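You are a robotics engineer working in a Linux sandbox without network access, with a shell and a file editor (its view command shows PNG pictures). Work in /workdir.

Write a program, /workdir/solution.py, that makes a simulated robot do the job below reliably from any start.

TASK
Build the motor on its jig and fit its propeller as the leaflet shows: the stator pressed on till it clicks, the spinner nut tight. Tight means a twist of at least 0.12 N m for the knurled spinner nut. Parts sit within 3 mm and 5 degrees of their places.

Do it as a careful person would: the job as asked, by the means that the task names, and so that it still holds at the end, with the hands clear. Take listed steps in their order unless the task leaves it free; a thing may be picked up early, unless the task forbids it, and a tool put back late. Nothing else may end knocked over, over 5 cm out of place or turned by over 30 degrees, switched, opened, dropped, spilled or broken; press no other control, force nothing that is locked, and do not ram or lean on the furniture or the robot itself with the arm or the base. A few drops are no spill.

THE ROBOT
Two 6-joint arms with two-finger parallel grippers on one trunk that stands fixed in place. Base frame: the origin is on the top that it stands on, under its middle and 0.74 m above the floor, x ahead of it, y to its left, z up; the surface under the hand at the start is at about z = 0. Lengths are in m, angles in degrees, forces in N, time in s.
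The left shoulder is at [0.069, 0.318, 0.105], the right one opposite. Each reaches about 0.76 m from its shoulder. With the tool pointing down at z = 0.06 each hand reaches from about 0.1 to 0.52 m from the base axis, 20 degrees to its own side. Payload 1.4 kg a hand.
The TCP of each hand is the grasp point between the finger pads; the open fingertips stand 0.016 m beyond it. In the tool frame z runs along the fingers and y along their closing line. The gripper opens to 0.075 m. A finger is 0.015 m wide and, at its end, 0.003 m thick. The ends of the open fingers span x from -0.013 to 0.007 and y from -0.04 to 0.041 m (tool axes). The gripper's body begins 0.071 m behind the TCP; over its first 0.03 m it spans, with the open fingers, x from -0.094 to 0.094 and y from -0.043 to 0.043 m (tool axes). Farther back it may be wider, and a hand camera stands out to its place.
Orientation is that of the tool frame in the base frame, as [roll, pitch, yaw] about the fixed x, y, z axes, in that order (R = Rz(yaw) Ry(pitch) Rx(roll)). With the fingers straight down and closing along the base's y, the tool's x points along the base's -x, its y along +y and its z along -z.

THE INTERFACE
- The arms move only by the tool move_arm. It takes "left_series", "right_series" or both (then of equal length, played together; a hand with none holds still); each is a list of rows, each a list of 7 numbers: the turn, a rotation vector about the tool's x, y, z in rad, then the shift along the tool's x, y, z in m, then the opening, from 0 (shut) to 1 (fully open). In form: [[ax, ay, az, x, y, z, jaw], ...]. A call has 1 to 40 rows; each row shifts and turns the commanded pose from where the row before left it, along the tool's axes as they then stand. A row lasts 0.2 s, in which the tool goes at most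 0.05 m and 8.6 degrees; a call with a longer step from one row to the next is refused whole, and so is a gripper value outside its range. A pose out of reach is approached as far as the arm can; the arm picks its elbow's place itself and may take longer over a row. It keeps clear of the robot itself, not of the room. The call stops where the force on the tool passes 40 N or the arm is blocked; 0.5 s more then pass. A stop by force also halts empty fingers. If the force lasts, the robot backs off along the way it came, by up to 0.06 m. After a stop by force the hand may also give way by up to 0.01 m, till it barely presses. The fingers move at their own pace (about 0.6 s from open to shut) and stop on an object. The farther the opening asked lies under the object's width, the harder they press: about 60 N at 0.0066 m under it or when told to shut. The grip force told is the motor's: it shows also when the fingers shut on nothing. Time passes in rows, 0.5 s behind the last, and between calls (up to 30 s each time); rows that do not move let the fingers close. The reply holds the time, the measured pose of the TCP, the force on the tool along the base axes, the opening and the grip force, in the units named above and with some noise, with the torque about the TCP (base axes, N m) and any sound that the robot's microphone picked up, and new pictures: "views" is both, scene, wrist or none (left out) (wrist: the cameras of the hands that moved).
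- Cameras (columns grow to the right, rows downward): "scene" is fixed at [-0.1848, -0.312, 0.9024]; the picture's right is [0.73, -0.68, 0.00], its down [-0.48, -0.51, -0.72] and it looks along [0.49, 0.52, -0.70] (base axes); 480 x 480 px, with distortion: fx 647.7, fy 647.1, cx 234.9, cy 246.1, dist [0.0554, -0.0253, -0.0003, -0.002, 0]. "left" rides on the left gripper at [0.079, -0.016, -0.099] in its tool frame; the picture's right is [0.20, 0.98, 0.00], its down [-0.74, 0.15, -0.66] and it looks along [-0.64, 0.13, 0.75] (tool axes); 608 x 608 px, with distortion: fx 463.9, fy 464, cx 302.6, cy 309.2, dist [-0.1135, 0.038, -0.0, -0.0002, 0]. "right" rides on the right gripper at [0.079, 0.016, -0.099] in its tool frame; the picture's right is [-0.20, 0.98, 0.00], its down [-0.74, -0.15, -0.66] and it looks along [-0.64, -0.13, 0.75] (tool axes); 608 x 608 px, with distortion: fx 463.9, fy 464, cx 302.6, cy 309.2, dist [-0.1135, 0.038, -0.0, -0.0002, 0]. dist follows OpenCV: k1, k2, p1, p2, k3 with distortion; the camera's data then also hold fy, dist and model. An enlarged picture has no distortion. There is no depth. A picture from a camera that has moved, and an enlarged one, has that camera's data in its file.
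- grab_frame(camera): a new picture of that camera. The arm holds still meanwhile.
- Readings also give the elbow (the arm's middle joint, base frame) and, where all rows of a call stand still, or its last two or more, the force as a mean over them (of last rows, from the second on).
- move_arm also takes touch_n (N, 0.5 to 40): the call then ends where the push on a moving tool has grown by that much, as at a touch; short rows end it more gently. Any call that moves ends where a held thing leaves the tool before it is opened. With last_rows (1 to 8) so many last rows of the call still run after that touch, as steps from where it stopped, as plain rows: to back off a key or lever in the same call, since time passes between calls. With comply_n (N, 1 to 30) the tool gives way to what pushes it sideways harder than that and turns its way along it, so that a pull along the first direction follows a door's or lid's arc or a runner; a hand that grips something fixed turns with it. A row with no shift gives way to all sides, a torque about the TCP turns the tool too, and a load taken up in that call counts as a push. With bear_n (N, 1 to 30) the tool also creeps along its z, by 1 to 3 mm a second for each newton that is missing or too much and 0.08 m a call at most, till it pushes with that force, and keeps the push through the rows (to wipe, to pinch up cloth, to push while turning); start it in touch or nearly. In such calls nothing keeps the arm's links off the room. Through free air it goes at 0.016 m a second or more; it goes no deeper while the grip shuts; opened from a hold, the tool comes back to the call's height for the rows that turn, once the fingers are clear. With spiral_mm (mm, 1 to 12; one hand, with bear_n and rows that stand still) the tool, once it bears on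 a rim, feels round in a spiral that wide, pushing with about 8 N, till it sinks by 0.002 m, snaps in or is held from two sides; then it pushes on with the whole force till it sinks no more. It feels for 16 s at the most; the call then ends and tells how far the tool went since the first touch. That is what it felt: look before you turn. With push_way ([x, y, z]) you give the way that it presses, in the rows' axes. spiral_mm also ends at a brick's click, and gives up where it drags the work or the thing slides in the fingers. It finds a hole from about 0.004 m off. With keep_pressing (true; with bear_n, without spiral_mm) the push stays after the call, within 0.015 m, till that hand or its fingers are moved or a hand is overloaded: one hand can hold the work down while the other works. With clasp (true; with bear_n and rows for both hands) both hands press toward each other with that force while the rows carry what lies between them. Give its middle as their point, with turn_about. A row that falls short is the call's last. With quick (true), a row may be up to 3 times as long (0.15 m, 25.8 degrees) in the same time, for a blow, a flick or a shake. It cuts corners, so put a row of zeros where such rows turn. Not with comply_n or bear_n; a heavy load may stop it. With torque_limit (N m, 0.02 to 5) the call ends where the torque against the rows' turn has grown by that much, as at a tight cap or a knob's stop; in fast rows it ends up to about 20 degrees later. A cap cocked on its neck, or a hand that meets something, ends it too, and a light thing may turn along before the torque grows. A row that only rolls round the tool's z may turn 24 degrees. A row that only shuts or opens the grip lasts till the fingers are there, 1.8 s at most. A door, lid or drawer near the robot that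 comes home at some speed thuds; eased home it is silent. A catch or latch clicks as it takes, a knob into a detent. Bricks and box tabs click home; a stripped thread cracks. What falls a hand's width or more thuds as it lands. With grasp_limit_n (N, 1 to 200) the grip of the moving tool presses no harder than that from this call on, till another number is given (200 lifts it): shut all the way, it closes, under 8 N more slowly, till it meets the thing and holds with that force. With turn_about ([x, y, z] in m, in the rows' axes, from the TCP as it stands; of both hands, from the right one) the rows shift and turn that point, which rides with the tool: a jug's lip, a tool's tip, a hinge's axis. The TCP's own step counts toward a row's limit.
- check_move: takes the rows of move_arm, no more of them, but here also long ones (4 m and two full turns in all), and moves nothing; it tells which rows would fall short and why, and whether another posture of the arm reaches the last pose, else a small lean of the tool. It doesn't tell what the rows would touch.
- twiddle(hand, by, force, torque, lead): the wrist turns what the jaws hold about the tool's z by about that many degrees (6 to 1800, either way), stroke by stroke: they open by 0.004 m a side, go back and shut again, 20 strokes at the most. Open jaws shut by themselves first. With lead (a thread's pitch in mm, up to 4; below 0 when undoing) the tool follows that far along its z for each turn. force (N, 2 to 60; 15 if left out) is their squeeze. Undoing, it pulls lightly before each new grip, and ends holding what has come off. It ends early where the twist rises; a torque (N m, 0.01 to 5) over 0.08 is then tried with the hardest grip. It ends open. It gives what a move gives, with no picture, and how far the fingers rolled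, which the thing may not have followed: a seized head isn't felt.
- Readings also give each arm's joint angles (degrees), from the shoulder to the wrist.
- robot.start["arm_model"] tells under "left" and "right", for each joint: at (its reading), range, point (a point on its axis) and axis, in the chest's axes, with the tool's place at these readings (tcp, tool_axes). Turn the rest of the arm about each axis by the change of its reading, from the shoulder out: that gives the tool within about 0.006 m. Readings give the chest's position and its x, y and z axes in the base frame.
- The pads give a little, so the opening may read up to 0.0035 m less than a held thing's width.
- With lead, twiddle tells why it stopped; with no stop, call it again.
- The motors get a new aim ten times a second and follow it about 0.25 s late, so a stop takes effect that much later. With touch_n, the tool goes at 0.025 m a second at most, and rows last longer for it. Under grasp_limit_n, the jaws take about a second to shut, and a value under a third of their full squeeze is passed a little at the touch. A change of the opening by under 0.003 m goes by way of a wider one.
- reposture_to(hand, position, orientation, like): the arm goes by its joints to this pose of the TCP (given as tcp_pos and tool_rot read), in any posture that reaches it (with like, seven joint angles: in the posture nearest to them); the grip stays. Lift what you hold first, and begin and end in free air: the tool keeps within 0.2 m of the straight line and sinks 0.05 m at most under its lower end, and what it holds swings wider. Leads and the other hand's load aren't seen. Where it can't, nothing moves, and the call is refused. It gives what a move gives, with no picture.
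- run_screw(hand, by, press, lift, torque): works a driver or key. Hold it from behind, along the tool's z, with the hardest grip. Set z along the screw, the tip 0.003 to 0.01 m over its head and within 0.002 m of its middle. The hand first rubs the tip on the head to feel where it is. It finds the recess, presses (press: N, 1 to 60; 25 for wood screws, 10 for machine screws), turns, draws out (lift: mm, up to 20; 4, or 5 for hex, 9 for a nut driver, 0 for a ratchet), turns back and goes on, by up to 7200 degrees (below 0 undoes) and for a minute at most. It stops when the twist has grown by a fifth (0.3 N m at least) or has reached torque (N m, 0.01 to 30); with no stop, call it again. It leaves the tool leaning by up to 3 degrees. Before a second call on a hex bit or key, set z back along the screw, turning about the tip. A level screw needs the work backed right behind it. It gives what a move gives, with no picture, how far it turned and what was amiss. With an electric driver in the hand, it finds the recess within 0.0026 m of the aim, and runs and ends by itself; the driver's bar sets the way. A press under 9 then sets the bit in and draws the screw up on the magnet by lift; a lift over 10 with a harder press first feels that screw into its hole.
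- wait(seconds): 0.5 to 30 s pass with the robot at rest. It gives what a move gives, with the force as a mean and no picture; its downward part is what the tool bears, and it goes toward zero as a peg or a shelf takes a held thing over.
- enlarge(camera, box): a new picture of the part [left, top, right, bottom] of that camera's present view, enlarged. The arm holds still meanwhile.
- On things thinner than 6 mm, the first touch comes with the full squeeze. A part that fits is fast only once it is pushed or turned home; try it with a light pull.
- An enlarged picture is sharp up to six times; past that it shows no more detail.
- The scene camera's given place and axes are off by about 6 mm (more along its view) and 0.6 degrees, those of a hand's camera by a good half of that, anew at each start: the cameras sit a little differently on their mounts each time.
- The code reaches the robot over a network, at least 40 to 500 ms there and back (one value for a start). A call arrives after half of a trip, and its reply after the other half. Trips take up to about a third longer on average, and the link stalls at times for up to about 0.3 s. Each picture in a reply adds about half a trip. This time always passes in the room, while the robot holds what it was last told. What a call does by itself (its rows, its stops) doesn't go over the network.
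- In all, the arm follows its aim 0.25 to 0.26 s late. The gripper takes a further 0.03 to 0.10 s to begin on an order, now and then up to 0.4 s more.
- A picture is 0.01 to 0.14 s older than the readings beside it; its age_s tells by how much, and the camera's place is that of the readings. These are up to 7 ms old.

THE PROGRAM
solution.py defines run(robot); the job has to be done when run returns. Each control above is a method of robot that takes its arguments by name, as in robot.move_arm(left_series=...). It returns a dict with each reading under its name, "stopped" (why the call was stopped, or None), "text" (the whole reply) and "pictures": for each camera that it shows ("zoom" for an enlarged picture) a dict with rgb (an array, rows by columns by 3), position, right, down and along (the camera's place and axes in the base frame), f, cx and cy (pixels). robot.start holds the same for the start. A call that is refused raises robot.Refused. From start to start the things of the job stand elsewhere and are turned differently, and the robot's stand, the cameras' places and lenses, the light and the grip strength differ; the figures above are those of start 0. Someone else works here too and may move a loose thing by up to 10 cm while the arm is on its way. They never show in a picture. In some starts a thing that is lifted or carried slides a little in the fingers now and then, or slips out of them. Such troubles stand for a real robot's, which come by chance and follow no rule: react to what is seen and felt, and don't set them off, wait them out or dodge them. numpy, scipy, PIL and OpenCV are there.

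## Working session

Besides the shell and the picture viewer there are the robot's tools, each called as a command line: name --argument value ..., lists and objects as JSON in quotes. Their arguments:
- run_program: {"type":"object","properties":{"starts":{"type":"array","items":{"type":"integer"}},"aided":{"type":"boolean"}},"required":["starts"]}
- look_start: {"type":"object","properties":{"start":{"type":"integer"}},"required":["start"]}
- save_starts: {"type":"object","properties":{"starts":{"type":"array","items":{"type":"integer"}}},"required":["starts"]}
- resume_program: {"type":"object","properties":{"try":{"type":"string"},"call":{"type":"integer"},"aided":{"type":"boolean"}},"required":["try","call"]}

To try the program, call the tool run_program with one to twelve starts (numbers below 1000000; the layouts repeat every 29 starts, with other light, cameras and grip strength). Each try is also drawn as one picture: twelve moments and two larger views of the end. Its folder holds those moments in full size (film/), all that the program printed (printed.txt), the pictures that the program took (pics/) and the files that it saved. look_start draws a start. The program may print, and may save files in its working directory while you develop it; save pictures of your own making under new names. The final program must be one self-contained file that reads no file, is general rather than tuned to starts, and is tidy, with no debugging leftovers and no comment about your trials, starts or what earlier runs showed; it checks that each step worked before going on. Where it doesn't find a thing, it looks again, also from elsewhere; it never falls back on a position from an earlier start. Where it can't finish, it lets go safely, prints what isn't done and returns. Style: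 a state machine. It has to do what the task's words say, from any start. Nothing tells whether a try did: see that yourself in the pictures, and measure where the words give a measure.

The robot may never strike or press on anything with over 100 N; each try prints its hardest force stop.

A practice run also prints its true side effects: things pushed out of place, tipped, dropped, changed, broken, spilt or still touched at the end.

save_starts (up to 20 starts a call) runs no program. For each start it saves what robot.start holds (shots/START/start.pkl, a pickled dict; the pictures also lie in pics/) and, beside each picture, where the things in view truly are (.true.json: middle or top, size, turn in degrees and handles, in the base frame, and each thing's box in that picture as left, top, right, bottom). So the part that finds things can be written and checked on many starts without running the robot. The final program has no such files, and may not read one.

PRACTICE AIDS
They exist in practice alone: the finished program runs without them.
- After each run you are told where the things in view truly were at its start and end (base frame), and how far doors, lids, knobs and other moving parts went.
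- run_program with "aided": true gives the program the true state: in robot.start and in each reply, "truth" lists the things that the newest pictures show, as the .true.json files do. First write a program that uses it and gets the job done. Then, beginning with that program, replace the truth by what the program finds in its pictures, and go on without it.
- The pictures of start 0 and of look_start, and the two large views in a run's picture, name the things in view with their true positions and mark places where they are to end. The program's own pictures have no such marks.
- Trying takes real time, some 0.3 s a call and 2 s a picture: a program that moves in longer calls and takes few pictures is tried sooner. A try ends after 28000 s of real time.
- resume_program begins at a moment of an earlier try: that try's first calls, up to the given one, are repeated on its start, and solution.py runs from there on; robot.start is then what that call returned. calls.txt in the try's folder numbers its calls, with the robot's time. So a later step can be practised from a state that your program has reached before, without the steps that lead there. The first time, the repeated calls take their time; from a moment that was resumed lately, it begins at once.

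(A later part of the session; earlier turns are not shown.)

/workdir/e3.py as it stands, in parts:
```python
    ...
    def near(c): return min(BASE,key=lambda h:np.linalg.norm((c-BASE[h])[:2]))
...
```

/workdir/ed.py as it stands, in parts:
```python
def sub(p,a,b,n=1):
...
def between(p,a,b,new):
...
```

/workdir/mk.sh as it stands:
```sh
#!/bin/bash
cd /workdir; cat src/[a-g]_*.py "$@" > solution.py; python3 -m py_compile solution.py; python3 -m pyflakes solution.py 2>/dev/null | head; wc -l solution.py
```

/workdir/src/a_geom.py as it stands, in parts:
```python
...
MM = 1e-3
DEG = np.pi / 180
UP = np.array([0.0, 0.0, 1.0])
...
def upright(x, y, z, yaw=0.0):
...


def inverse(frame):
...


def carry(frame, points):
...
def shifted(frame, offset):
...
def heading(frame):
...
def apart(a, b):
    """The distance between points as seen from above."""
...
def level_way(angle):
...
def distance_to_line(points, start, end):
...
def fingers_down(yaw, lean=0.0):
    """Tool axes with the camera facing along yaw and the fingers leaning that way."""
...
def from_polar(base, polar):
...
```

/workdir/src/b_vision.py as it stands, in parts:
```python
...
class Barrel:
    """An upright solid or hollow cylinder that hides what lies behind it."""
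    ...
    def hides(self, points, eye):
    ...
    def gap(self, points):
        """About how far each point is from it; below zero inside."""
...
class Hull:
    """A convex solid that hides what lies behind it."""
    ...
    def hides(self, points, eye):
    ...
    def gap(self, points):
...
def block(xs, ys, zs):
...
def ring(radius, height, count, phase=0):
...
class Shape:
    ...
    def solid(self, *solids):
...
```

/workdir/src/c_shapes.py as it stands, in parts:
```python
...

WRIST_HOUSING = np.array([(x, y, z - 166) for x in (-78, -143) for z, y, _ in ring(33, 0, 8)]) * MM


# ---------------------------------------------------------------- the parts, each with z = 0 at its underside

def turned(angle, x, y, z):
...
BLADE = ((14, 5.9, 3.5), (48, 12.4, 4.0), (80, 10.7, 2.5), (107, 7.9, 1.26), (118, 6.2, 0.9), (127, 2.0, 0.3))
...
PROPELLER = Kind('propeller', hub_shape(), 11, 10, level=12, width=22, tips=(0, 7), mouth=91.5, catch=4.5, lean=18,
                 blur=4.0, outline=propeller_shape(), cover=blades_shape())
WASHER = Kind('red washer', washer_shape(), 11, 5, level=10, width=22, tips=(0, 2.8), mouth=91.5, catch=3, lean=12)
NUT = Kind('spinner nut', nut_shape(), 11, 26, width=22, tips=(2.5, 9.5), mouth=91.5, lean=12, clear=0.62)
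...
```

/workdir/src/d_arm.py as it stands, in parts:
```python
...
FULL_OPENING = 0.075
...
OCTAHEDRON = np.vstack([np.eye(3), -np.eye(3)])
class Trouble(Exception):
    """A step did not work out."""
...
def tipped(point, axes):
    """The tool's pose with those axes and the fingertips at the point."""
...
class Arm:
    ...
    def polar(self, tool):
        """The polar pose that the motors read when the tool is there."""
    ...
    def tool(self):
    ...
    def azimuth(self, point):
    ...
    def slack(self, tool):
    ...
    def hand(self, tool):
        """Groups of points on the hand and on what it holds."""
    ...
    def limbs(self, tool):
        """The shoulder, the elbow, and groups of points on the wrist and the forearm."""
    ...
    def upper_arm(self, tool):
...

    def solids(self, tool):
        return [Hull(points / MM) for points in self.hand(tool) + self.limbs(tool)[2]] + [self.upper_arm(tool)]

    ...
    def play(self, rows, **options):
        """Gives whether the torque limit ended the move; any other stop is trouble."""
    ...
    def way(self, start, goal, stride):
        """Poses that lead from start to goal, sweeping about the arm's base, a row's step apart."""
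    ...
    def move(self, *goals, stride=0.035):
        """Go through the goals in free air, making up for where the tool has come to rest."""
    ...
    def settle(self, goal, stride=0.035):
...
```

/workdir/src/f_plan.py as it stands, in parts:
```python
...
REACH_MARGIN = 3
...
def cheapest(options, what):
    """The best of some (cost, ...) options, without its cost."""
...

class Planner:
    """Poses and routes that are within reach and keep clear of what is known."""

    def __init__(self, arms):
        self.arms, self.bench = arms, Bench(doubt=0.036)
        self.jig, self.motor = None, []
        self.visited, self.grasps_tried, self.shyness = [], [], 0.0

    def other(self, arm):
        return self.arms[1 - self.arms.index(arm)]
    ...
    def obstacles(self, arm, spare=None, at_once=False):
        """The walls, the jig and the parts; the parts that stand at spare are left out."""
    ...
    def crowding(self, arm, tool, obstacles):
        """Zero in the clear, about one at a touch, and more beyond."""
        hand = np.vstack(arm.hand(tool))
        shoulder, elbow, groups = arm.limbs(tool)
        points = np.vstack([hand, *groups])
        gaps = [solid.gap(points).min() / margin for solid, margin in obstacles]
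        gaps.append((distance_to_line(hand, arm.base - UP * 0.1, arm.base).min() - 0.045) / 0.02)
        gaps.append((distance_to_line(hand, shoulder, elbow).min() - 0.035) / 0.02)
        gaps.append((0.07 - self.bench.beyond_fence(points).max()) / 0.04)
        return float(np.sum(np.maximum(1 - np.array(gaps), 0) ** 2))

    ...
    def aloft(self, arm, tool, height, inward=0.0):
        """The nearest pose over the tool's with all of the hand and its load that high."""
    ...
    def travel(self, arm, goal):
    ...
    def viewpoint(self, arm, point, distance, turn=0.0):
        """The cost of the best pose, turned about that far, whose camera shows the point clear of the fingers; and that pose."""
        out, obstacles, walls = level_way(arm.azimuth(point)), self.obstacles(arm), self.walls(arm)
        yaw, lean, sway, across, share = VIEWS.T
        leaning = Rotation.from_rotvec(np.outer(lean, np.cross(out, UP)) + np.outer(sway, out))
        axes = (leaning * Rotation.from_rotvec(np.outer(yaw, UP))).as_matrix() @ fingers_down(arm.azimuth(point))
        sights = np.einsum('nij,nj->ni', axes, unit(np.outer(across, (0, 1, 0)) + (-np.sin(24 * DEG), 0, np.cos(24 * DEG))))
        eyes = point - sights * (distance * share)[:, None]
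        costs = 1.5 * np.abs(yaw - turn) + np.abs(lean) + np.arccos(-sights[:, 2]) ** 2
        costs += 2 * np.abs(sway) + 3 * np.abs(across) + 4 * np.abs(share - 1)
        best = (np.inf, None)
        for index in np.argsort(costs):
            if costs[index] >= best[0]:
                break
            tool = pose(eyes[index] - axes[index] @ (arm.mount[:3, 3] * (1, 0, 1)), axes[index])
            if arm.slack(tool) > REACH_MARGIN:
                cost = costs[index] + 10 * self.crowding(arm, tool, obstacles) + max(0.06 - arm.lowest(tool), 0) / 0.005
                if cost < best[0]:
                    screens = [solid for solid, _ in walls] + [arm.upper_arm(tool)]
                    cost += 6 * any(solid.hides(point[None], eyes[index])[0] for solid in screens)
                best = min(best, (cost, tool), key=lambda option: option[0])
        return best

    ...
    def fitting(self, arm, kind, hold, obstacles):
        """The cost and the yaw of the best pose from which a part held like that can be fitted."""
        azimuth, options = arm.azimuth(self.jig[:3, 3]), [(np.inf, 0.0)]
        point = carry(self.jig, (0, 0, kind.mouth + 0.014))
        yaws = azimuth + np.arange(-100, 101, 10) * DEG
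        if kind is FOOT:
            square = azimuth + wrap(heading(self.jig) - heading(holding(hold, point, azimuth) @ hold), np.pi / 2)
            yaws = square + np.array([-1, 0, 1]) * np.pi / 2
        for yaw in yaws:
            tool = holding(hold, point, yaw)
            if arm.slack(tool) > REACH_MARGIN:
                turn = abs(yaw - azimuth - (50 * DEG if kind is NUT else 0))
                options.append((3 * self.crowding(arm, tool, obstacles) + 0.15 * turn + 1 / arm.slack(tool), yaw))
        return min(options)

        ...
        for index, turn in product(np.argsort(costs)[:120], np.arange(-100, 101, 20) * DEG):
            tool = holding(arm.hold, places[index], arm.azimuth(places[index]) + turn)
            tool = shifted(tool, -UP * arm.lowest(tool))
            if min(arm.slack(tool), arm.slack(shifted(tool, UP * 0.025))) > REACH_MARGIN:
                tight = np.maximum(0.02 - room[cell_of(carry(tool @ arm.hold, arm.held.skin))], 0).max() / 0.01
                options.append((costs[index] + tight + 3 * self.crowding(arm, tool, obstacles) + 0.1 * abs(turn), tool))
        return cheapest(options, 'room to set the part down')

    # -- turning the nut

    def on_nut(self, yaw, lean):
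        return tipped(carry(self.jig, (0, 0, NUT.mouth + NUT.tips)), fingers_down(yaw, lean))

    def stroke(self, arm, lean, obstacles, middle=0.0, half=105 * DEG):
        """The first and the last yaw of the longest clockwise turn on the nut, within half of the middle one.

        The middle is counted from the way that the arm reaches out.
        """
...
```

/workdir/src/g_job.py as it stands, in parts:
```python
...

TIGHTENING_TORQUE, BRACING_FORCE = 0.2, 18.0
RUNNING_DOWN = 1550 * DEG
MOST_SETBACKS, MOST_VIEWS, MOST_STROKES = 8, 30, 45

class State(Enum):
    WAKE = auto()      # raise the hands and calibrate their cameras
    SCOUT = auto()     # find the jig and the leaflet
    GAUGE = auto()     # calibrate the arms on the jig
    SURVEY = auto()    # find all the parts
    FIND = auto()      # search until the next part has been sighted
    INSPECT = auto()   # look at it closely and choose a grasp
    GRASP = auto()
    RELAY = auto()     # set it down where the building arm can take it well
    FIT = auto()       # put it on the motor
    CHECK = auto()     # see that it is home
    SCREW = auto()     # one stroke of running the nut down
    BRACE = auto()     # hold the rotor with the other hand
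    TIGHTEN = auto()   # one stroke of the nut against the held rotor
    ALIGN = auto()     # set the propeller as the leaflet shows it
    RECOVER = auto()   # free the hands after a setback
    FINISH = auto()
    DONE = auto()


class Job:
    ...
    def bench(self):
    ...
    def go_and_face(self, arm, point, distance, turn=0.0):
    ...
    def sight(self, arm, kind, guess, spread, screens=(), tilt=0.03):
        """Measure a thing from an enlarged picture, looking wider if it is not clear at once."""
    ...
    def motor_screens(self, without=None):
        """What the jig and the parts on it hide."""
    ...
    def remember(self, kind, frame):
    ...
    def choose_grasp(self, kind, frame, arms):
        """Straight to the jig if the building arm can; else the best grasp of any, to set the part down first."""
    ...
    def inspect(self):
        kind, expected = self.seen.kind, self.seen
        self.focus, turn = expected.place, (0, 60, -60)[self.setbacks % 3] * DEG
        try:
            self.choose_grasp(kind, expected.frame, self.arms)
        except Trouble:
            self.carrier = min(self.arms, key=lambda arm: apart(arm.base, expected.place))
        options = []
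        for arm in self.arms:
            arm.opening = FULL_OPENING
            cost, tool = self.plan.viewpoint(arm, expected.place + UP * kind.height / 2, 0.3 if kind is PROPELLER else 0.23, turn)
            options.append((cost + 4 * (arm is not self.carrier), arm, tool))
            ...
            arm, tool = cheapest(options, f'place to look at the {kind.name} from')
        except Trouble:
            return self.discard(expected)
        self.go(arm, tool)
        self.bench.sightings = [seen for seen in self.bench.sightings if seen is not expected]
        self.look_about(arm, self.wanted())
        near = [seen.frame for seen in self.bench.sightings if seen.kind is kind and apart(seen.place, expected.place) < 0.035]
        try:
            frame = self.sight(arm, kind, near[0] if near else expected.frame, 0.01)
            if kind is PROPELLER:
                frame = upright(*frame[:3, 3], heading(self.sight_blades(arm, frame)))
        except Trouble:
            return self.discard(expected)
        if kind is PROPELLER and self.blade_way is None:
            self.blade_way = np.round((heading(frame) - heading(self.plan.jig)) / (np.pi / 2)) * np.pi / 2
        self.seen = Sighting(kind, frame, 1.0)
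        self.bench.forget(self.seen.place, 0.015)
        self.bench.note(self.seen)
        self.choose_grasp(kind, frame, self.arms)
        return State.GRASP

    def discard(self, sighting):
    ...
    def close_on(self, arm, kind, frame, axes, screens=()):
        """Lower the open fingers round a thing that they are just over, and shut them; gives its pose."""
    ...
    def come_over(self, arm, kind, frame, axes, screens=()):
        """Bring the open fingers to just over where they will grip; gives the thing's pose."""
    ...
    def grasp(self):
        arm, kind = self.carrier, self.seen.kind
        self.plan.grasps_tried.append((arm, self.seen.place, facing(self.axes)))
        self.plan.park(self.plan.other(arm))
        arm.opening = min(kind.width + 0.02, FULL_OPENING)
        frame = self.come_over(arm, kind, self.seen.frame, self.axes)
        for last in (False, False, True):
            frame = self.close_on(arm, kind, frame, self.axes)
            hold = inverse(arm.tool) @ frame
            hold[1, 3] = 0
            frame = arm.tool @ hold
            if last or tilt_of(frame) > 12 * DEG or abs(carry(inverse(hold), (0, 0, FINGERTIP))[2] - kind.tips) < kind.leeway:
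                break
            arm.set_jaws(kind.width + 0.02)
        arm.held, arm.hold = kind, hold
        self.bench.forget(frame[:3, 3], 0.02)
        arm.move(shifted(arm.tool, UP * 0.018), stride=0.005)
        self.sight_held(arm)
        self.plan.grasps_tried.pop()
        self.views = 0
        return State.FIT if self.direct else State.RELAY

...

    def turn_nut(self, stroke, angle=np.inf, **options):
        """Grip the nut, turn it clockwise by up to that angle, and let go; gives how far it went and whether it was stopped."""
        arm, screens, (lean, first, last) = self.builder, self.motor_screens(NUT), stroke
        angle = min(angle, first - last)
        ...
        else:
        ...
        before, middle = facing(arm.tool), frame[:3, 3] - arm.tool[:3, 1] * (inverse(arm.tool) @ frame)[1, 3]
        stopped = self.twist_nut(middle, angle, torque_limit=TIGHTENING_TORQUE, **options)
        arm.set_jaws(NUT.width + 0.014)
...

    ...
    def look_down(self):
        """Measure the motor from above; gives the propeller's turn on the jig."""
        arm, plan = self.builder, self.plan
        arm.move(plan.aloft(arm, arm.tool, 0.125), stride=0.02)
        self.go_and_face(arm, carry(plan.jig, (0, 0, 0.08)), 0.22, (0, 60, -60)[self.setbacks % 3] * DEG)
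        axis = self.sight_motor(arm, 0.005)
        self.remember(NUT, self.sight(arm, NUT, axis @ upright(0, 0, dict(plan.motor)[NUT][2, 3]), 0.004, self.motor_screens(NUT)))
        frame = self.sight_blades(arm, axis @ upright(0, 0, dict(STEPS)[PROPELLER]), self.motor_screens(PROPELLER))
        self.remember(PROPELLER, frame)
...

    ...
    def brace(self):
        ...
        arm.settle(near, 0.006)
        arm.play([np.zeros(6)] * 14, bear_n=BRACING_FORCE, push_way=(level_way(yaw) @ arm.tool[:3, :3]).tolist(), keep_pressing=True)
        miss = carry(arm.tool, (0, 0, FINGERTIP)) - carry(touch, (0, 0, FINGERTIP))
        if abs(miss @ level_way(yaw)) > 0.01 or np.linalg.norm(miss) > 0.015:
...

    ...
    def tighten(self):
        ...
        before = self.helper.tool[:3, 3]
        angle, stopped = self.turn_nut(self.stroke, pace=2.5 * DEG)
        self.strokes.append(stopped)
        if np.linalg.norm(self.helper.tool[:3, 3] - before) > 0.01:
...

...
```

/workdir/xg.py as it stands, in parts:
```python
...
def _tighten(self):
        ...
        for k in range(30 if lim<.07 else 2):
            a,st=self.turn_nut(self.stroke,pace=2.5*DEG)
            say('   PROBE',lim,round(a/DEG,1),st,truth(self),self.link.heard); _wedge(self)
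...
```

```bash
cd /workdir; sed -n 1,200p src/b_vision.py
```

```text
# ---------------------------------------------------------------- pictures

CHANNELS = np.float32([[0.0, 0.0, 0.0], [1 / 3, 1 / 3, 1 / 3], [1.0, -1.0, 0.0], [0.5, 0.5, -1.0]])
ANY, LIGHT, WARM, YELLOW = 0, 1, 2, 3
BOTH, NEAR, FAR = 0, 1, -1
BINS = 16

# Ranges of redness, blueness and brightness, as logarithms and compared with the bench's mat.
PAINTS = dict(
    mat=((-0.09, 0.09), (-0.05, 0.05), (-0.8, 0.55)),
    cream=((0.17, 0.42), (-0.16, 0.0), (-0.45, 0.9)),
    backdrop=((-0.09, 0.42), (-0.16, 0.05), (-0.6, 0.9)),
    steel=((0.11, 0.34), (-0.01, 0.12), (-1.0, 0.7)),
    black=((0.11, 0.38), (-0.04, 0.13), (-2.2, -0.4)),
    teal=((-1.2, -0.14), (-0.06, 0.14), (-1.6, 0.1)),
    seal=((0.38, 1.2), (-0.1, 0.08), (-1.3, 0.2)),
    red=((0.9, 2.6), (-0.3, 0.12), (-1.7, 0.1)),
    brass=((0.15, 0.58), (-1.2, -0.16), (-1.2, 0.4)),
    copper=((0.45, 1.3), (-0.9, -0.12), (-1.4, 0.2)))


class View:
    """A picture with its lens, placed by frame in whatever frame the caller works in."""

    def __init__(self, picture, frame=None):
        self.rgb = np.asarray(picture['rgb'])
        self.size = self.rgb.shape[0]
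        self.focal = np.array([picture['f'], picture.get('fy', picture['f'])], float)
        self.centre = np.array([picture['cx'], picture['cy']], float) - 0.5
        self.dist = np.asarray(picture.get('dist', np.zeros(5)), float)
        if frame is None:
            axes = np.stack([picture['right'], picture['down'], picture['along']], axis=1)
            frame = pose(picture['position'], Rotation.from_matrix(axes).as_matrix())
        self.frame = frame
        self.smooth = cv2.GaussianBlur(self.rgb.astype(np.float32), (0, 0), 0.9)
        self.maps, self.paints = {}, {}

    @property
    def eye(self):
        return self.frame[:3, 3]

    def project(self, points):
        local = (points - self.eye) @ self.frame[:3, :3]
        flat = np.clip(local[..., :2] / np.maximum(local[..., 2:], 1e-3), -3, 3)
        if self.dist.any():
            k1, k2, p1, p2 = self.dist[:4]
            x, y = flat[..., :1], flat[..., 1:]
            r2 = np.minimum(x * x + y * y, 1.2)
            flat = flat * (1 + r2 * (k1 + k2 * r2) + 2 * p1 * y + 2 * p2 * x) + r2 * np.array([p2, p1])
        return flat * self.focal + self.centre

    def rays(self, pixels):
        flat = (np.asarray(pixels, float) - self.centre) / self.focal
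        flat = cv2.undistortPoints(flat.reshape(-1, 1, 2), np.eye(3), self.dist).reshape(flat.shape)
        return np.concatenate([flat, np.ones(flat.shape[:-1] + (1,))], -1) @ self.frame[:3, :3].T

    def on_plane(self, pixels, height):
        rays = self.rays(pixels)
        return self.eye + rays * ((height - self.eye[2]) / np.minimum(rays[..., 2:], -1e-3))

    def scale(self, point):
        """Pixels per metre at that point."""
        return self.focal[0] / max((point - self.eye) @ self.frame[:3, 2], 0.02)

    def shows(self, pixels, margin=2):
        return np.all((pixels >= margin) & (pixels <= self.size - 1 - margin), axis=-1)

    def colours(self, pixels):
        grid = np.float32(pixels).reshape(-1, pixels.shape[-2], 2)
        out = cv2.remap(self.smooth, grid, None, cv2.INTER_LINEAR, borderMode=cv2.BORDER_REPLICATE)
        return out.reshape(pixels.shape[:-1] + (3,))

    def paint(self, name):
        """Which pixels have that paint."""
        if not self.paints:
            level = np.log(self.smooth + 8)
            tones = np.dstack([level[..., 0] - level[..., 1], level[..., 2] - level[..., 1], level.mean(2)])
            sample = tones[::4, ::4].reshape(-1, 3)
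            sample = sample[(sample[:, 0] < -0.13) & (sample[:, 2] > 3.8)]
            mat = np.median(sample, axis=0) if len(sample) > 500 else np.full(3, 9.0)
            for paint, ranges in PAINTS.items():
                self.paints[paint] = cv2.inRange(tones, *(mat + np.transpose(ranges))) > 0
        return self.paints[name]

    def in_plain_sight(self, screens, border=8):
        """Which pixels look past the screens, with a border of so many pixels."""
        ticks = np.arange(self.size // 4) * 4 + 1.5
        far = self.eye + self.rays(np.dstack(np.meshgrid(ticks, ticks)).reshape(-1, 2))
        hidden = np.uint8(hidden_by(screens, far, self.eye)).reshape(len(ticks), -1)
        hidden = cv2.dilate(hidden, np.ones((2 * (border // 4) + 1,) * 2, np.uint8))
        return cv2.resize(hidden, (self.size, self.size), interpolation=cv2.INTER_NEAREST) == 0

    def sample(self, mask, pixels):
        cells = np.clip(np.rint(pixels).astype(int), 0, self.size - 1)
        return mask[cells[..., 1], cells[..., 0]] & self.shows(pixels)

    def edge_maps(self, shrink):
        """For each channel and direction, how clearly an edge runs through each pixel."""
        if shrink not in self.maps:
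            size = self.size // shrink
            small = cv2.resize(self.smooth[:size * shrink, :size * shrink], (size, size), interpolation=cv2.INTER_AREA)
            level = cv2.blur(small.mean(2), (5, 5)) + 25
            gx, gy = (cv2.Sobel(small, cv2.CV_32F, *way, scale=0.25) / level[..., None] for way in ((1, 0), (0, 1)))
            maps = np.zeros((len(CHANNELS), BINS, size, size), np.uint8)
            for k in range(BINS // 2):
                c, s = np.cos(2 * np.pi * k / BINS), np.sin(2 * np.pi * k / BINS)
                across, along = np.float32(c) * gx + np.float32(s) * gy, np.float32(c) * gy - np.float32(s) * gx
                for channel in range(len(CHANNELS)):
                    step, slant = response(across, channel), np.abs(response(along, channel))
                    for index, signed in ((k, step), (k + BINS // 2, step if channel == ANY else -step)):
                        clear = np.maximum(signed - 1.5 * slant, 0)
                        maps[channel, index] = 255 * clear / (clear + 0.05)
            self.maps[shrink] = maps
        return self.maps[shrink]


def response(change, channel):
    if channel == ANY:
        return np.sqrt(np.einsum('...i,...i->...', change, change) / 2)
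    return change @ CHANNELS[channel]


# ---------------------------------------------------------------- shapes

class Barrel:
    """An upright solid or hollow cylinder that hides what lies behind it."""

    def __init__(self, outer, bottom, top, inner=0.0, at=(0.0, 0.0)):
        self.outer, self.bottom, self.top, self.inner = outer * MM, bottom * MM, top * MM, inner * MM
        self.at = np.array([*at, 0.0]) * MM

    def hides(self, points, eye):
        start, way = points - self.at, eye - points
        rise = np.where(np.abs(way[:, 2]) < 1e-9, 1e-9, way[:, 2])
        cuts = np.sort([(self.bottom - start[:, 2]) / rise, (self.top - start[:, 2]) / rise], axis=0)
        first, last = np.maximum(cuts[0], 0), np.minimum(cuts[1], 1)
        start, way = start[:, :2], way[:, :2]
        nearest = np.clip(-(start * way).sum(1) / ((way * way).sum(1) + 1e-12), first, last)
        radii = [np.linalg.norm(start + way * t[:, None], axis=1) for t in (nearest, first, last)]
        return (last > first) & (radii[0] < self.outer) & (np.maximum(radii[1], radii[2]) > self.inner)

    def gap(self, points):
        """About how far each point is from it; below zero inside."""
        aside = np.hypot(points[..., 0] - self.at[0], points[..., 1] - self.at[1]) - self.outer
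        return np.maximum(aside, points[..., 2] - self.top)


class Hull:
    """A convex solid that hides what lies behind it."""

    def __init__(self, corners):
        self.planes = np.unique(np.round(ConvexHull(np.asarray(corners, float) * MM).equations, 7), axis=0)

    def hides(self, points, eye):
        height = points @ self.planes[:, :3].T + self.planes[:, 3]
        rate = (eye - points) @ self.planes[:, :3].T
        cut = -height / np.where(np.abs(rate) < 1e-12, 1e-12, rate)
        return np.where(rate < 0, cut, 0).max(1).clip(0) < np.where(rate >= 0, cut, 1).min(1).clip(None, 1)

    def gap(self, points):
        return (points @ self.planes[:, :3].T + self.planes[:, 3]).max(-1)


class Raised:
    """The solids of a shape, raised by some millimetres."""

    def __init__(self, shape, lift):
        self.shape, self.lift = shape, UP * lift * MM

    def hides(self, points, eye):
        return self.shape.hides(points - self.lift, eye - self.lift)


def block(xs, ys, zs):
    return Hull([(x, y, z) for x in xs for y in ys for z in zs])


def ring(radius, height, count, phase=0):
    angle = phase * DEG + np.arange(count) * 2 * np.pi / count
    return np.stack([radius * np.cos(angle), radius * np.sin(angle), height + 0 * angle], axis=1)


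class Shape:
    """The edges, solids and coloured faces of a thing. It is built in millimetres.

    An edge's channel names what is stronger on its inner side; below zero, on its outer side.
    An edge marked NEAR or FAR counts only where its outer side faces toward or away from the eye.
    """

    def __init__(self, pitch, symmetry=0.0):
        self.pitch, self.symmetry = pitch, symmetry
        self.edges, self.flanks, self.solids, self.faces = [], [], [], []

    def edge(self, points, tangents, outward, channel, weight, side=BOTH):
        rows = np.broadcast_arrays(points * MM, tangents, outward, np.array([[channel, weight, side]]))
        self.edges.append(np.concatenate(rows, axis=1))
        return self

    def circle(self, radius, height, channel=ANY, at=(0.0, 0.0), arc=(0, 360), weight=1.0, side=BOTH):
```

```bash
cd /workdir; sed -n 200,431p src/b_vision.py; cat ed.py; cat t33.py
```

```text
    def circle(self, radius, height, channel=ANY, at=(0.0, 0.0), arc=(0, 360), weight=1.0, side=BOTH):
        span = (arc[1] - arc[0]) * DEG
        count = int(max(radius * span / self.pitch, 2 * span))
        angle = arc[0] * DEG + span * (np.arange(count) + 0.5) / count
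        outward = np.stack([np.cos(angle), np.sin(angle), 0 * angle], axis=1)
        return self.edge(outward * radius + (*at, height), np.cross(UP, outward), outward, channel, weight, side)

    def line(self, start, end, channel=ANY, outward=None, weight=1.0, side=BOTH):
        start, end = np.array(start, float), np.array(end, float)
        count = int(max(np.linalg.norm(end - start) / self.pitch, 2))
        points = start + (end - start) * ((np.arange(count) + 0.5) / count)[:, None]
        tangent = unit(end - start)
        outward = np.cross(tangent, UP) if outward is None else outward
        return self.edge(points, tangent, outward, channel, weight, side)

    def outline(self, corners, height, channel=ANY, weight=1.0, side=BOTH):
        for start, end in zip(corners, [*corners[1:], corners[0]]):
            self.line((*start, height), (*end, height), channel, weight=weight, side=side)
        return self

    def flank(self, low, high, channel=ANY, at=(0.0, 0.0), weight=1.0):
        """The two sides of a cone or cylinder between two (radius, height) pairs."""
        self.flanks.append((np.array([low, high]) * MM, np.array([*at, 0.0]) * MM, channel, weight))
        return self

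    def solid(self, *solids):
        self.solids += solids
        return self

    def band(self, paint, share, radius, height):
        """At least that share of a circle about its axis has the paint."""
        self.faces.append((paint, share, ring(radius, height, 10) * MM, False))
        return self

    def patches(self, paint, share, points):
        """At least that share of the points, which turn with the thing, have the paint."""
        self.faces.append((paint, share, np.array(points) * MM, True))
        return self

    def include(self, other, lift):
        """Take over the edges and solids of another shape, raised by lift."""
        self.edges += [rows + np.eye(12)[2] * lift * MM for rows in other.edges]
        self.flanks += [(ends + (0, lift * MM), *rest) for ends, *rest in other.flanks]
        return self.solid(Raised(other, lift))

    @cached_property
    def radius(self):
        return max(np.hypot(rows[:, 0], rows[:, 1]).max() for rows in self.edges)

    @cached_property
    def turns(self):
        """Turns about its axis that make it look different."""
        step = min(4 * MM / self.radius, 6 * DEG)
        return np.linspace(0, self.symmetry * DEG, max(int(self.symmetry * DEG / step), 1), endpoint=False)

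    def hides(self, points, eye):
        hidden = np.zeros(len(points), bool)
        for solid in self.solids:
            hidden |= solid.hides(points, eye)
        return hidden

    def edges_from(self, eye):
        """Rows of point, tangent, outward way, channel and weight, with the flanks as seen from eye."""
        rows = list(self.edges)
        for ((r0, z0), (r1, z1)), at, channel, weight in self.flanks:
            offset = eye - at
            apart = (r0 + (r1 - r0) * (offset[2] - z0) / (z1 - z0)) / max(np.hypot(offset[0], offset[1]), 1e-6)
            if abs(apart) < 0.95:
                count = int(max((z1 - z0) / MM / self.pitch, 2))
                along = ((np.arange(count) + 0.5) / count)[:, None]
                for angle in np.arctan2(offset[1], offset[0]) + np.arccos(apart) * np.array([-1, 1]):
                    outward = np.array([np.cos(angle), np.sin(angle), 0.0])
                    start, end = at + outward * r0 + UP * z0, at + outward * r1 + UP * z1
                    parts = start + (end - start) * along, unit(end - start), outward, np.array([channel, weight, BOTH])
                    rows.append(np.concatenate(np.broadcast_arrays(*parts), axis=1))
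        rows = np.concatenate(rows)
        return rows[rows[:, 11] * (unit(eye - rows[:, :3]) * rows[:, 6:9]).sum(1) >= 0]


def hidden_by(screens, points, eye):
    """Which points are out of sight behind the (shape, frame) pairs."""
    hidden = np.zeros(len(points), bool)
    for shape, frame in screens:
        back = inverse(frame)
        hidden |= shape.hides(carry(back, points), carry(back, eye))
    return hidden


class Trace:
    """The edge points of a shape that a view should show, and how they lie in the picture."""

    def __init__(self, view, shape, frame, screens=(), margin=3):
        rows = shape.edges_from(carry(inverse(frame), view.eye))
        points = carry(frame, rows[:, :3])
        pixels = view.project(points)
        lifted = points + 0.4 * MM * unit(view.eye - points)
        facing = ~hidden_by([(shape, frame)], lifted, view.eye)
        keep = facing & view.shows(pixels, margin) & ~hidden_by(screens, lifted, view.eye)
        self.share = rows[keep, 10].sum() / max(rows[facing, 10].sum(), 1e-6)
        rows, self.points, self.pixels = rows[keep], points[keep], pixels[keep]
        self.local, self.channel, self.weight = rows[:, :3], rows[:, 9].astype(int), rows[:, 10]
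        self.along = unit(view.project(self.points + 1e-5 * rows[:, 3:6] @ frame[:3, :3].T) - self.pixels)
        outward = view.project(self.points + 1e-5 * rows[:, 6:9] @ frame[:3, :3].T) - self.pixels
        normal = self.along[:, ::-1] * (1, -1)
        flip = ((normal * outward).sum(1) > 0) == (self.channel >= 0)
        self.normal = np.where(flip[:, None], -normal, normal)
        self.channel = np.abs(self.channel)

    def search(self, view, reach):
        """Offset in pixels along each normal to the likeliest edge within reach, and its clearness."""
        stride = max(1.0, reach / 10)
        steps = np.arange(-np.ceil(reach / stride) - 2, np.ceil(reach / stride) + 3) * stride
        line = self.pixels[:, None] + self.normal[:, None] * steps[None, :, None]
        profile = sum(view.colours(line + side * self.along[:, None]) for side in (-1.5, 0, 1.5)) / 3
        change = (profile[:, 2:] - profile[:, :-2]) / (profile.mean((1, 2)) + 25)[:, None, None]
        strength = np.zeros(change.shape[:2])
        for channel in np.unique(self.channel):
            strength[self.channel == channel] = response(change[self.channel == channel], channel)
        before, middle, after = strength[:, :-2], strength[:, 1:-1], strength[:, 2:]
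        peak = (middle >= before) & (middle > after) & (middle > 0.012)
        offsets = steps[2:-2] + stride * 0.5 * (after - before) / np.maximum(2 * middle - before - after, 1e-6)
        clear = np.where(peak, middle / (np.abs(middle) + 0.05), 0)
        best = (clear * np.exp(-0.5 * (np.clip(offsets / reach, -9, 9) / 0.7) ** 2)).argmax(1)
        rows = np.arange(len(best))
        return np.where(peak[rows, best], offsets[rows, best], 0), clear[rows, best]


def scan(view, shape, frames, offsets, screens=(), grain=1.0 * MM, count=1):
    """Try each frame at each offset against the picture's edges; gives the best few that lie apart."""
    shrink = int(np.clip(round(grain * view.scale(frames[0][:3, 3])), 1, 16))
    maps, table = view.edge_maps(shrink), np.zeros((len(frames), len(offsets)))
    for row, frame in zip(table, frames):
        trace = Trace(view, shape, frame, screens, margin=-20)
        if len(trace.points) < 12:
            continue
        pick = np.unique(np.linspace(0, len(trace.points) - 1, 140).astype(int))
        way = np.round(np.arctan2(trace.normal[pick, 1], trace.normal[pick, 0]) * BINS / (2 * np.pi)).astype(int) % BINS
        pixels = view.project(np.float32(trace.points[pick][None] + offsets[:, None]))
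        cells = np.clip(((pixels + 0.5) / shrink).astype(int), 0, maps.shape[-1] - 1)
        found = maps[trace.channel[pick], way, cells[..., 1], cells[..., 0]] * view.shows(pixels)
        row[:] = found @ trace.weight[pick] / (255 * trace.weight[pick].sum())
    best, spots = [], view.project(frames[0][:3, 3] + offsets)
    for _ in range(count):
        row, column = np.unravel_index(table.argmax(), table.shape)
        best.append(shifted(frames[row], offsets[column]))
        table[row, np.linalg.norm(spots - spots[column], axis=1) < 1.6 * shrink] = 0
    return best


def lattice(reach, step, heights=(0.0,)):
    ticks = np.arange(-np.ceil(reach / step), np.ceil(reach / step) + 1) * step
    return np.array([(x, y, z) for x in ticks for y in ticks for z in heights if np.hypot(x, y) <= reach + step])


def nudged(frame, step):
    return pose(frame[:3, 3] + step[:3], spin(step[3:]) @ frame[:3, :3])


def fit(views, shape, frame, slack, screens=(), reach=1.5 * MM, prior=None):
    """Move frame till the shape's edges lie on the pictures' edges.

    slack is how far it is expected to differ from prior: three shifts and three turns.
    Gives the frame, how well its visible edges were found (0 to 1), and the share that is visible.
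    """
    prior = frame if prior is None else prior
    stiffness = 1 / np.asarray(slack, float) ** 2
    support = share = 0.0
    for shrink in (1.0, 1.0, 0.7, 0.5, 0.35, 0.25, 0.2):
        rows = []
        for view in views:
            trace = Trace(view, shape, frame, screens)
            if len(trace.points) >= 8:
                span = max(reach * shrink * view.scale(frame[:3, 3]), 2.5)
                offsets, clear = trace.search(view, span)
                rows.append((view, trace, trace.pixels + trace.normal * offsets[:, None], clear, span))
        if not rows:
            return frame, 0.0, 0.0
        for _ in range(3):
            drift = np.concatenate([frame[:3, 3] - prior[:3, 3], spin_vector(frame[:3, :3] @ prior[:3, :3].T)])
            normal, pull, found = np.diag(stiffness), -stiffness * drift, []
            for view, trace, targets, clear, span in rows:
                points = carry(frame, trace.local)
                pixels = view.project(points)
                miss = ((targets - pixels) * trace.normal).sum(1)
                slope = ((view.project(points + 1e-5 * np.eye(3)[:, None]) - pixels) * trace.normal).sum(2).T / 1e-5
                slope = np.concatenate([slope, np.cross(points - frame[:3, 3], slope)], axis=1)
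                weight = trace.weight * clear / (1 + (miss / (0.3 * span)) ** 2) ** 2
                weight = weight * min(1.0, 60 / len(miss)) / (0.25 * span) ** 2
                normal, pull = normal + (slope.T * weight) @ slope, pull + (slope.T * weight) @ miss
                close = np.exp(-0.5 * (miss / max(0.15 * MM * view.scale(frame[:3, 3]), 0.8)) ** 2)
                found.append(np.average(close * np.minimum(2 * clear, 1), weights=trace.weight))
            frame = nudged(frame, np.linalg.solve(normal, pull))
        support, share = float(np.mean(found)), max(row[1].share for row in rows)
    return frame, support, share


def locate(view, shape, guesses, spread, slack, screens=()):
    """Search for the shape within spread of the guessed frames, then fit it."""
    origin = guesses[0][:3, 3]
    grain = float(np.clip(shape.radius / 25, spread / 16, max(spread / 16, 1.5 * MM)))
    rung = grain * np.linalg.norm(view.eye - origin) / shape.radius
    depths = np.outer(np.arange(-round(slack[2] / rung), round(slack[2] / rung) + 1) * rung, unit(view.eye - origin))
    count = 3 if len(depths) == 1 else 2 if len(depths) == 3 else 1
    starts = [start for depth in depths for start in scan(view, shape, guesses, lattice(spread, grain) + depth, screens, grain, count)]
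    return max((fit([view], shape, start, slack, screens, 1.5 * grain) for start in starts), key=lambda found: found[1])


def spot(view, shape, level, plain, farthest, count=3):
    """Frames on that level where the plain part of the picture has the shape's paints, the likeliest first."""
    paint, _, points, _ = shape.faces[0]
    stride, top = 2 if shape.radius < 0.03 else 3, UP * points[0, 2]
    busy = cv2.blur(np.float32(view.paint(paint) & plain), (31, 31)) > 0.015
    if not busy[::stride, ::stride].any():
        return []
    origins = view.on_plane(np.argwhere(busy[::stride, ::stride])[:, ::-1] * stride, level + top[2]) - top
    origins = origins[np.linalg.norm(origins - view.eye, axis=1) < farthest]
    yaws, scores, turned_yet = np.zeros(len(origins)), np.zeros(len(origins)), False
    for paint, least, points, turning in shape.faces:
        if turning and not turned_yet:
            yaws, turned_yet = np.tile(shape.turns, len(origins)), True
            origins, scores = np.repeat(origins, len(shape.turns), axis=0), np.repeat(scores, len(shape.turns))
        flat = np.exp(1j * yaws)[:, None] * (points[:, 0] + 1j * points[:, 1])
        pixels = view.project(origins[:, None] + np.dstack([flat.real, flat.imag, 0 * flat.real + points[:, 2]]))
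        share = view.sample(view.paint(paint) & plain, pixels).sum(1) / np.maximum(view.sample(plain, pixels).sum(1), 0.7 * len(points))
        origins, yaws, scores = (values[share >= least] for values in (origins, yaws, scores + share))
    found = []
    while len(origins) and len(found) < count:
        apart = np.linalg.norm(origins - origins[scores.argmax()], axis=1)
        best = (apart < 0.004) & (scores > scores.max() - 0.05)
        found.append(upright(*origins[best].mean(0), yaws[scores.argmax()]))
        origins, yaws, scores = (values[apart > min(shape.radius, 0.03) + 0.005] for values in (origins, yaws, scores))
    return found
def sub(p,a,b,n=1):
    s=open(p).read(); assert s.count(a)>=1,(p,a); assert n==0 or s.count(a)==n,(p,a,s.count(a)); open(p,'w').write(s.replace(a,b))
def between(p,a,b,new):
    s=open(p).read(); i=s.index(a); j=s.index(b,i) if b else len(s); open(p,'w').write(s[:i]+new+s[j:])
A,B,C,D,E,F,G=['/workdir/src/'+n for n in ('a_geom.py','b_vision.py','c_shapes.py','d_arm.py','e_bench.py','f_plan.py','g_job.py')]
X='/workdir/xg.py'
import re,sys,glob,numpy as np
np.set_printoptions(precision=1,suppress=True)
vec=lambda s:np.array([float(x) for x in s.split()])
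for f in sorted(sum((glob.glob(f'runs/{n}_start*/out.txt') for n in sys.argv[1:]),[])):
    print(f); closed=None; state=None; rels=[]; checks=[]; name=None; t0=0
    def flush():
        if rels:
            h=[vec(re.search(r'hold \[(.*?)\]',r).group(1)) for r in rels]; a=[vec(re.search(r'hold \[.*?\] \[(.*?)\]',r).group(1)) for r in rels]
            last=vec(re.search(r'REL .*?\[(.*?)\]',rels[-1]).group(1))
            print(f'   {name:12s} looks {len(rels):2d} slide {h[0]-closed} tilt {a[0]} end slide {h[-1]-closed} tilt {a[-1]} last {last}', 'check',checks)
    for l in open(f):
        if ' == ' in l:
            s=l.split()[2]
            if state=='CHECK' or (state=='FIT' and s!='CHECK'): flush(); rels=[]; checks=[]
            state=s
            if s=='FIT': name=' '.join(l.split()[3:])
        elif 'closed' in l and state=='GRASP': closed=vec(re.search(r'\[(.*?)\]',l).group(1))*(1,0,1)
        elif ' REL ' in l and state=='FIT': rels.append(l)
        elif state=='CHECK' and name and re.search(r'#\d+ '+name,l): checks.append((float(re.search(r'\[(.*?)\]',l).group(1).split()[2]),float(re.search(r'sup (\S+)',l).group(1))))
        elif '!!' in l: print('  ',l.strip()[:110])
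```

```bash
cd /workdir; cat > p1.py <<'EOF'
exec(open('ed.py').read())
sub(C,"""WRIST_HOUSING = np.array([(x, y, z - 166) for x in (-78, -143) for z, y, _ in ring(33, 0, 8)]) * MM
""","""WRIST_HOUSING = np.array([(x, y, z - 166) for x in (-78, -143) for z, y, _ in ring(33, 0, 8)]) * MM

# The room about an arm's plate and first joint that the robot keeps the hand out of.
PEDESTAL = (block((-45, 48), (-117, 117), (0, 63)), Barrel(70, 0, 157))
""")
sub(D,"""    def solids(self, tool):
""","""    def gap_to_itself(self, tool):
        \"\"\"How far the hand is from the arm's own pedestal and upper arm, going by what the motors read.\"\"\"
        read = from_polar(self.base, self.polar(tool))
        hand, (shoulder, elbow, _) = np.vstack(self.hand(read)), self.limbs(read)
        gaps = [solid.gap(hand - self.base * (1, 1, 0)).min() for solid in PEDESTAL]
        return min(*gaps, distance_to_line(hand, shoulder, elbow).min() - 0.034)

    def solids(self, tool):
""")
between(F,"        hand = np.vstack(arm.hand(tool))\n","        gaps.append((0.07 -","""        points = np.vstack(arm.hand(tool) + arm.limbs(tool)[2])
        gaps = [solid.gap(points).min() / margin for solid, margin in obstacles]
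        gaps.append((arm.gap_to_itself(tool) - self.shyness / 2) / 0.009)
""")
sub(F,"""        out, obstacles, walls = level_way(arm.azimuth(point)), self.obstacles(arm), self.walls(arm)
""","""        out, obstacles = level_way(arm.azimuth(point)), self.obstacles(arm)
        screens = [solid for solid, _ in self.walls(arm)]
        if self.motor and apart(point, self.jig[:3, 3]) > 0.03:
            screens += [Hull(carry(self.jig @ frame, kind.skin) / MM) for kind, frame in self.motor]
""")
sub(F,"""                    screens = [solid for solid, _ in walls] + [arm.upper_arm(tool)]
                    cost += 6 * any(solid.hides(point[None], eyes[index])[0] for solid in screens)
""","""                    hidden = [solid.hides(point + 0.02 * OCTAHEDRON, eyes[index]) for solid in (*screens, arm.upper_arm(tool))]
                    cost += 9 * np.any(hidden, axis=0).mean()
""")
sub(F,"""                options.append((3 * self.crowding(arm, tool, obstacles) + 0.15 * turn + 1 / arm.slack(tool), yaw))
""","""                covered = [max(1 - gap_to_blades(tool @ hold, seen.place) / 0.09, 0) for seen in self.bench.sightings
                           if kind is PROPELLER and seen.kind in (WASHER, NUT)]
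                options.append((3 * self.crowding(arm, tool, obstacles) + 0.15 * turn + 1 / arm.slack(tool) + sum(covered), yaw))
""")
sub(F,"""class Planner:
""","""def gap_to_blades(hub, place):
    \"\"\"How far a place is from the line of the propeller's blades, as seen from above.\"\"\"
    x, y, _ = carry(inverse(upright(*hub[:3, 3], heading(hub))), place)
    return np.hypot(x, max(abs(y) - BLADE[-1][0] * MM, 0))


class Planner:
""")
sub(F,"""    # -- turning the nut
""","""    def sweep(self, arm, hub):
        \"\"\"Poses along which the shut fingers push a blade round.\"\"\"
        walls, options = self.walls(arm), []
        for end, sense, lean in product((-1, 1), (-1, 1), np.array([0, 10, 20]) * DEG):
            ways = heading(hub) + end * np.pi / 2 + sense * np.arange(-40, 51, 10) * DEG
            axes = fingers_down(arm.azimuth(hub[:3, 3]), lean)
            tools = [tipped(hub[:3, 3] + 0.065 * level_way(way) - UP * 0.006, axes) for way in ways]
            if min(arm.slack(shifted(tool, UP * rise)) for tool in tools for rise in (0, 0.025)) > REACH_MARGIN:
                options.append((sum(self.crowding(arm, tool, walls) for tool in tools) + lean, tools))
        return cheapest(options, 'way to push the blades aside')

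    # -- turning the nut
""")
sub(G,"""    GRASP = auto()
""","""    UNCOVER = auto()   # push aside a blade that stands over it
    GRASP = auto()
""")
sub(G,"""        self.focus, turn = expected.place, (0, 60, -60)[self.setbacks % 3] * DEG
""","""        self.focus, turn = expected.place, (0, 60, -60)[(self.setbacks + len(self.bench.mistakes)) % 3] * DEG
""")
sub(G,"""            frame = self.sight(arm, kind, near[0] if near else expected.frame, 0.01)
""","""            frame = self.sight(arm, kind, near[0] if near else expected.frame, 0.01, self.motor_screens())
""")
sub(G,"""        self.choose_grasp(kind, frame, self.arms)
        return State.GRASP
""","""        if self.under_a_blade():
            return State.UNCOVER
        self.choose_grasp(kind, frame, self.arms)
        return State.GRASP

    def under_a_blade(self):
        hub = dict(self.plan.motor).get(PROPELLER)
        return hub is not None and gap_to_blades(self.plan.jig @ hub, self.seen.place) < 0.04

    def uncover(self):
        arm, plan = self.builder, self.plan
        self.look_down()
        if not self.under_a_blade():
            return State.INSPECT
        arm.opening = 0.0
        tools = plan.sweep(arm, plan.jig @ dict(plan.motor)[PROPELLER])
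        plan.travel(arm, plan.aloft(arm, tools[0], 0.1))
        arm.settle(tools[0], 0.008)
        arm.move(*tools[1:], stride=0.004)
        self.look_down()
        if self.under_a_blade():
            raise Trouble(f'a blade still stands over the {self.seen.kind.name}')
        return State.INSPECT
""")
sub(G,"""        frame = self.come_over(arm, kind, self.seen.frame, self.axes)
""","""        screens = self.motor_screens()
        frame = self.come_over(arm, kind, self.seen.frame, self.axes, screens)
""")
sub(G,"""            frame = self.close_on(arm, kind, frame, self.axes)
""","""            frame = self.close_on(arm, kind, frame, self.axes, screens)
""")
sub(G,"""        arm.move(plan.aloft(arm, arm.tool, 0.125), stride=0.02)
        self.go_and_face(""","""        arm.move(plan.aloft(arm, arm.tool, 0.125), stride=0.02)
        arm.opening = FULL_OPENING
        self.go_and_face(""")
sub(G,"""        self.remember(NUT, self.sight(arm, NUT, axis @ upright(0, 0, dict(plan.motor)[NUT][2, 3]), 0.004, self.motor_screens(NUT)))
""","""        if NUT in dict(plan.motor):
            guess = axis @ upright(0, 0, dict(plan.motor)[NUT][2, 3])
            self.remember(NUT, self.sight(arm, NUT, guess, 0.004, self.motor_screens(NUT)))
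""")
sub(G,"TIGHTENING_TORQUE, BRACING_FORCE = 0.2, 18.0","TIGHTENING_TORQUE, LEAST_TORQUE, BRACING_FORCE = 0.2, 0.16, 18.0")
sub(G,"MOST_SETBACKS, MOST_VIEWS, MOST_STROKES = 8, 30, 45","MOST_SETBACKS, MOST_VIEWS, MOST_STROKES = 8, 30, 30")
sub(G,"def turn_nut(self, stroke, angle=np.inf, **options):","def turn_nut(self, stroke, angle=np.inf, torque=TIGHTENING_TORQUE, **options):")
sub(G,"torque_limit=TIGHTENING_TORQUE, **options)","torque_limit=torque, **options)")
sub(G,"""        angle, stopped = self.turn_nut(self.stroke, pace=2.5 * DEG)
""","""        torque = TIGHTENING_TORQUE if self.strokes.count(False) < 3 else LEAST_TORQUE
        angle, stopped = self.turn_nut(self.stroke, torque=torque, pace=2.5 * DEG)
""")
sub(G,"""        arm.play([np.zeros(6)] * 14, bear_n=BRACING_FORCE, push_way=(level_way(yaw) @ arm.tool[:3, :3]).tolist(), keep_pressing=True)
""","""        force, way = BRACING_FORCE + min(2 * self.setbacks, 6), level_way(yaw) @ arm.tool[:3, :3]
        arm.play([np.zeros(6)] * 14, bear_n=force, push_way=way.tolist(), keep_pressing=True)
""")
sub(X,"PROBE=8","PROBE=0")
sub(X,"a,st=self.turn_nut(self.stroke,pace=2.5*DEG)","a,st=self.turn_nut(self.stroke,torque=lim,pace=2.5*DEG)")
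EOF
python3 p1.py && ./mk.sh xg.py && timeout 500 python3 t41.py 1 4 8 15 2>&1 | tail -20
```

```text
2398 solution.py
[{'name': 'leaflet', 'centre': [0.493, -0.169, 0.133], 'size': [0.42, 0.193, 0.265], 'yaw': -84.0, 'tilt': 0, 'foot_top_z': [0.0, 0.265]}]
1 right 2.3 foot g[0.7 0.5 0.3] v[1.1 0.9] | bear g[inf 1.1 0. ] v[1.2 0.2] | bear g[0.4 0.4 0. ] v[0.7 0.2] | spac g[inf 0.8 0. ] v[0.9 0.2] | bell g[0.1 0.  0.2] v[0.2 0.3] | prop g[0.2 0.  inf] v[0.2 3.1] | wash g[0.3 0.2 0.1] v[0.5 0.2] | stat g[0.3 0.2 0. ] v[0.5 0.2] | nut g[0.1 0.1 inf] v[0.2 3.4]
4 right 2.0 foot g[0.3 0.1 0. ] v[0.3 0.2] | bear g[inf inf 0.1] v[1.7 0.2] | bear g[inf 0.9 0.1] v[0.9 0.2] | spac g[inf 1.3 0.1] v[1.4 0.2] | bell g[0.5 0.3 0.9] v[0.5 0.9] | prop g[0.4 0.  inf] v[0.2 2.2] | wash g[1.8 0.7 0.1] v[0.7 0.2] | stat g[0.4 0.3 0.9] v[0.2 0.7] | nut g[0.2 0.  0.8] v[0.2 0.9]
8 right 1.9 foot g[0.3 0.2 0. ] v[0.3 0.2] | bear g[inf  1.  0.] v[0.9 0.2] | bear g[0.4 0.4 0.1] v[0.7 0.3] | spac g[inf 0.7 0.1] v[0.7 0.2] | bell g[0.3 0.2 0.9] v[0.5 0.9] | prop g[0.2 0.  inf] v[0.2 3.7] | wash g[0.3 0.2 0.1] v[0.5 0.3] | stat g[0.3 0.3 0.9] v[0.2 0.7]
15 left 4.0 foot g[0.1 0.  inf] v[0.2 4.6] | bear g[0.1 0.  inf] v[0.2 6. ] | bear g[0.1 0.  inf] v[0.2 3.4] | spac g[0.1 0.  inf] v[0.2 3.7] | bell g[1.4 1.1 1. ] v[0.8 0.8] | prop g[0.5 0.3 0.1] v[0.5 0.2] | wash g[0.1 0.  inf] v[0.2 2.2] | stat g[4.5 1.3 inf] v[0.2 3.7] | nut g[0.1 0.1 0.8] v[0.3 0.9]
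```

```bash
cd /workdir; sed -i 's/ + sum(covered), yaw/ - sum(covered), yaw/' solution.py; grep -c "\- sum(covered)" solution.py
```

```text
1
```

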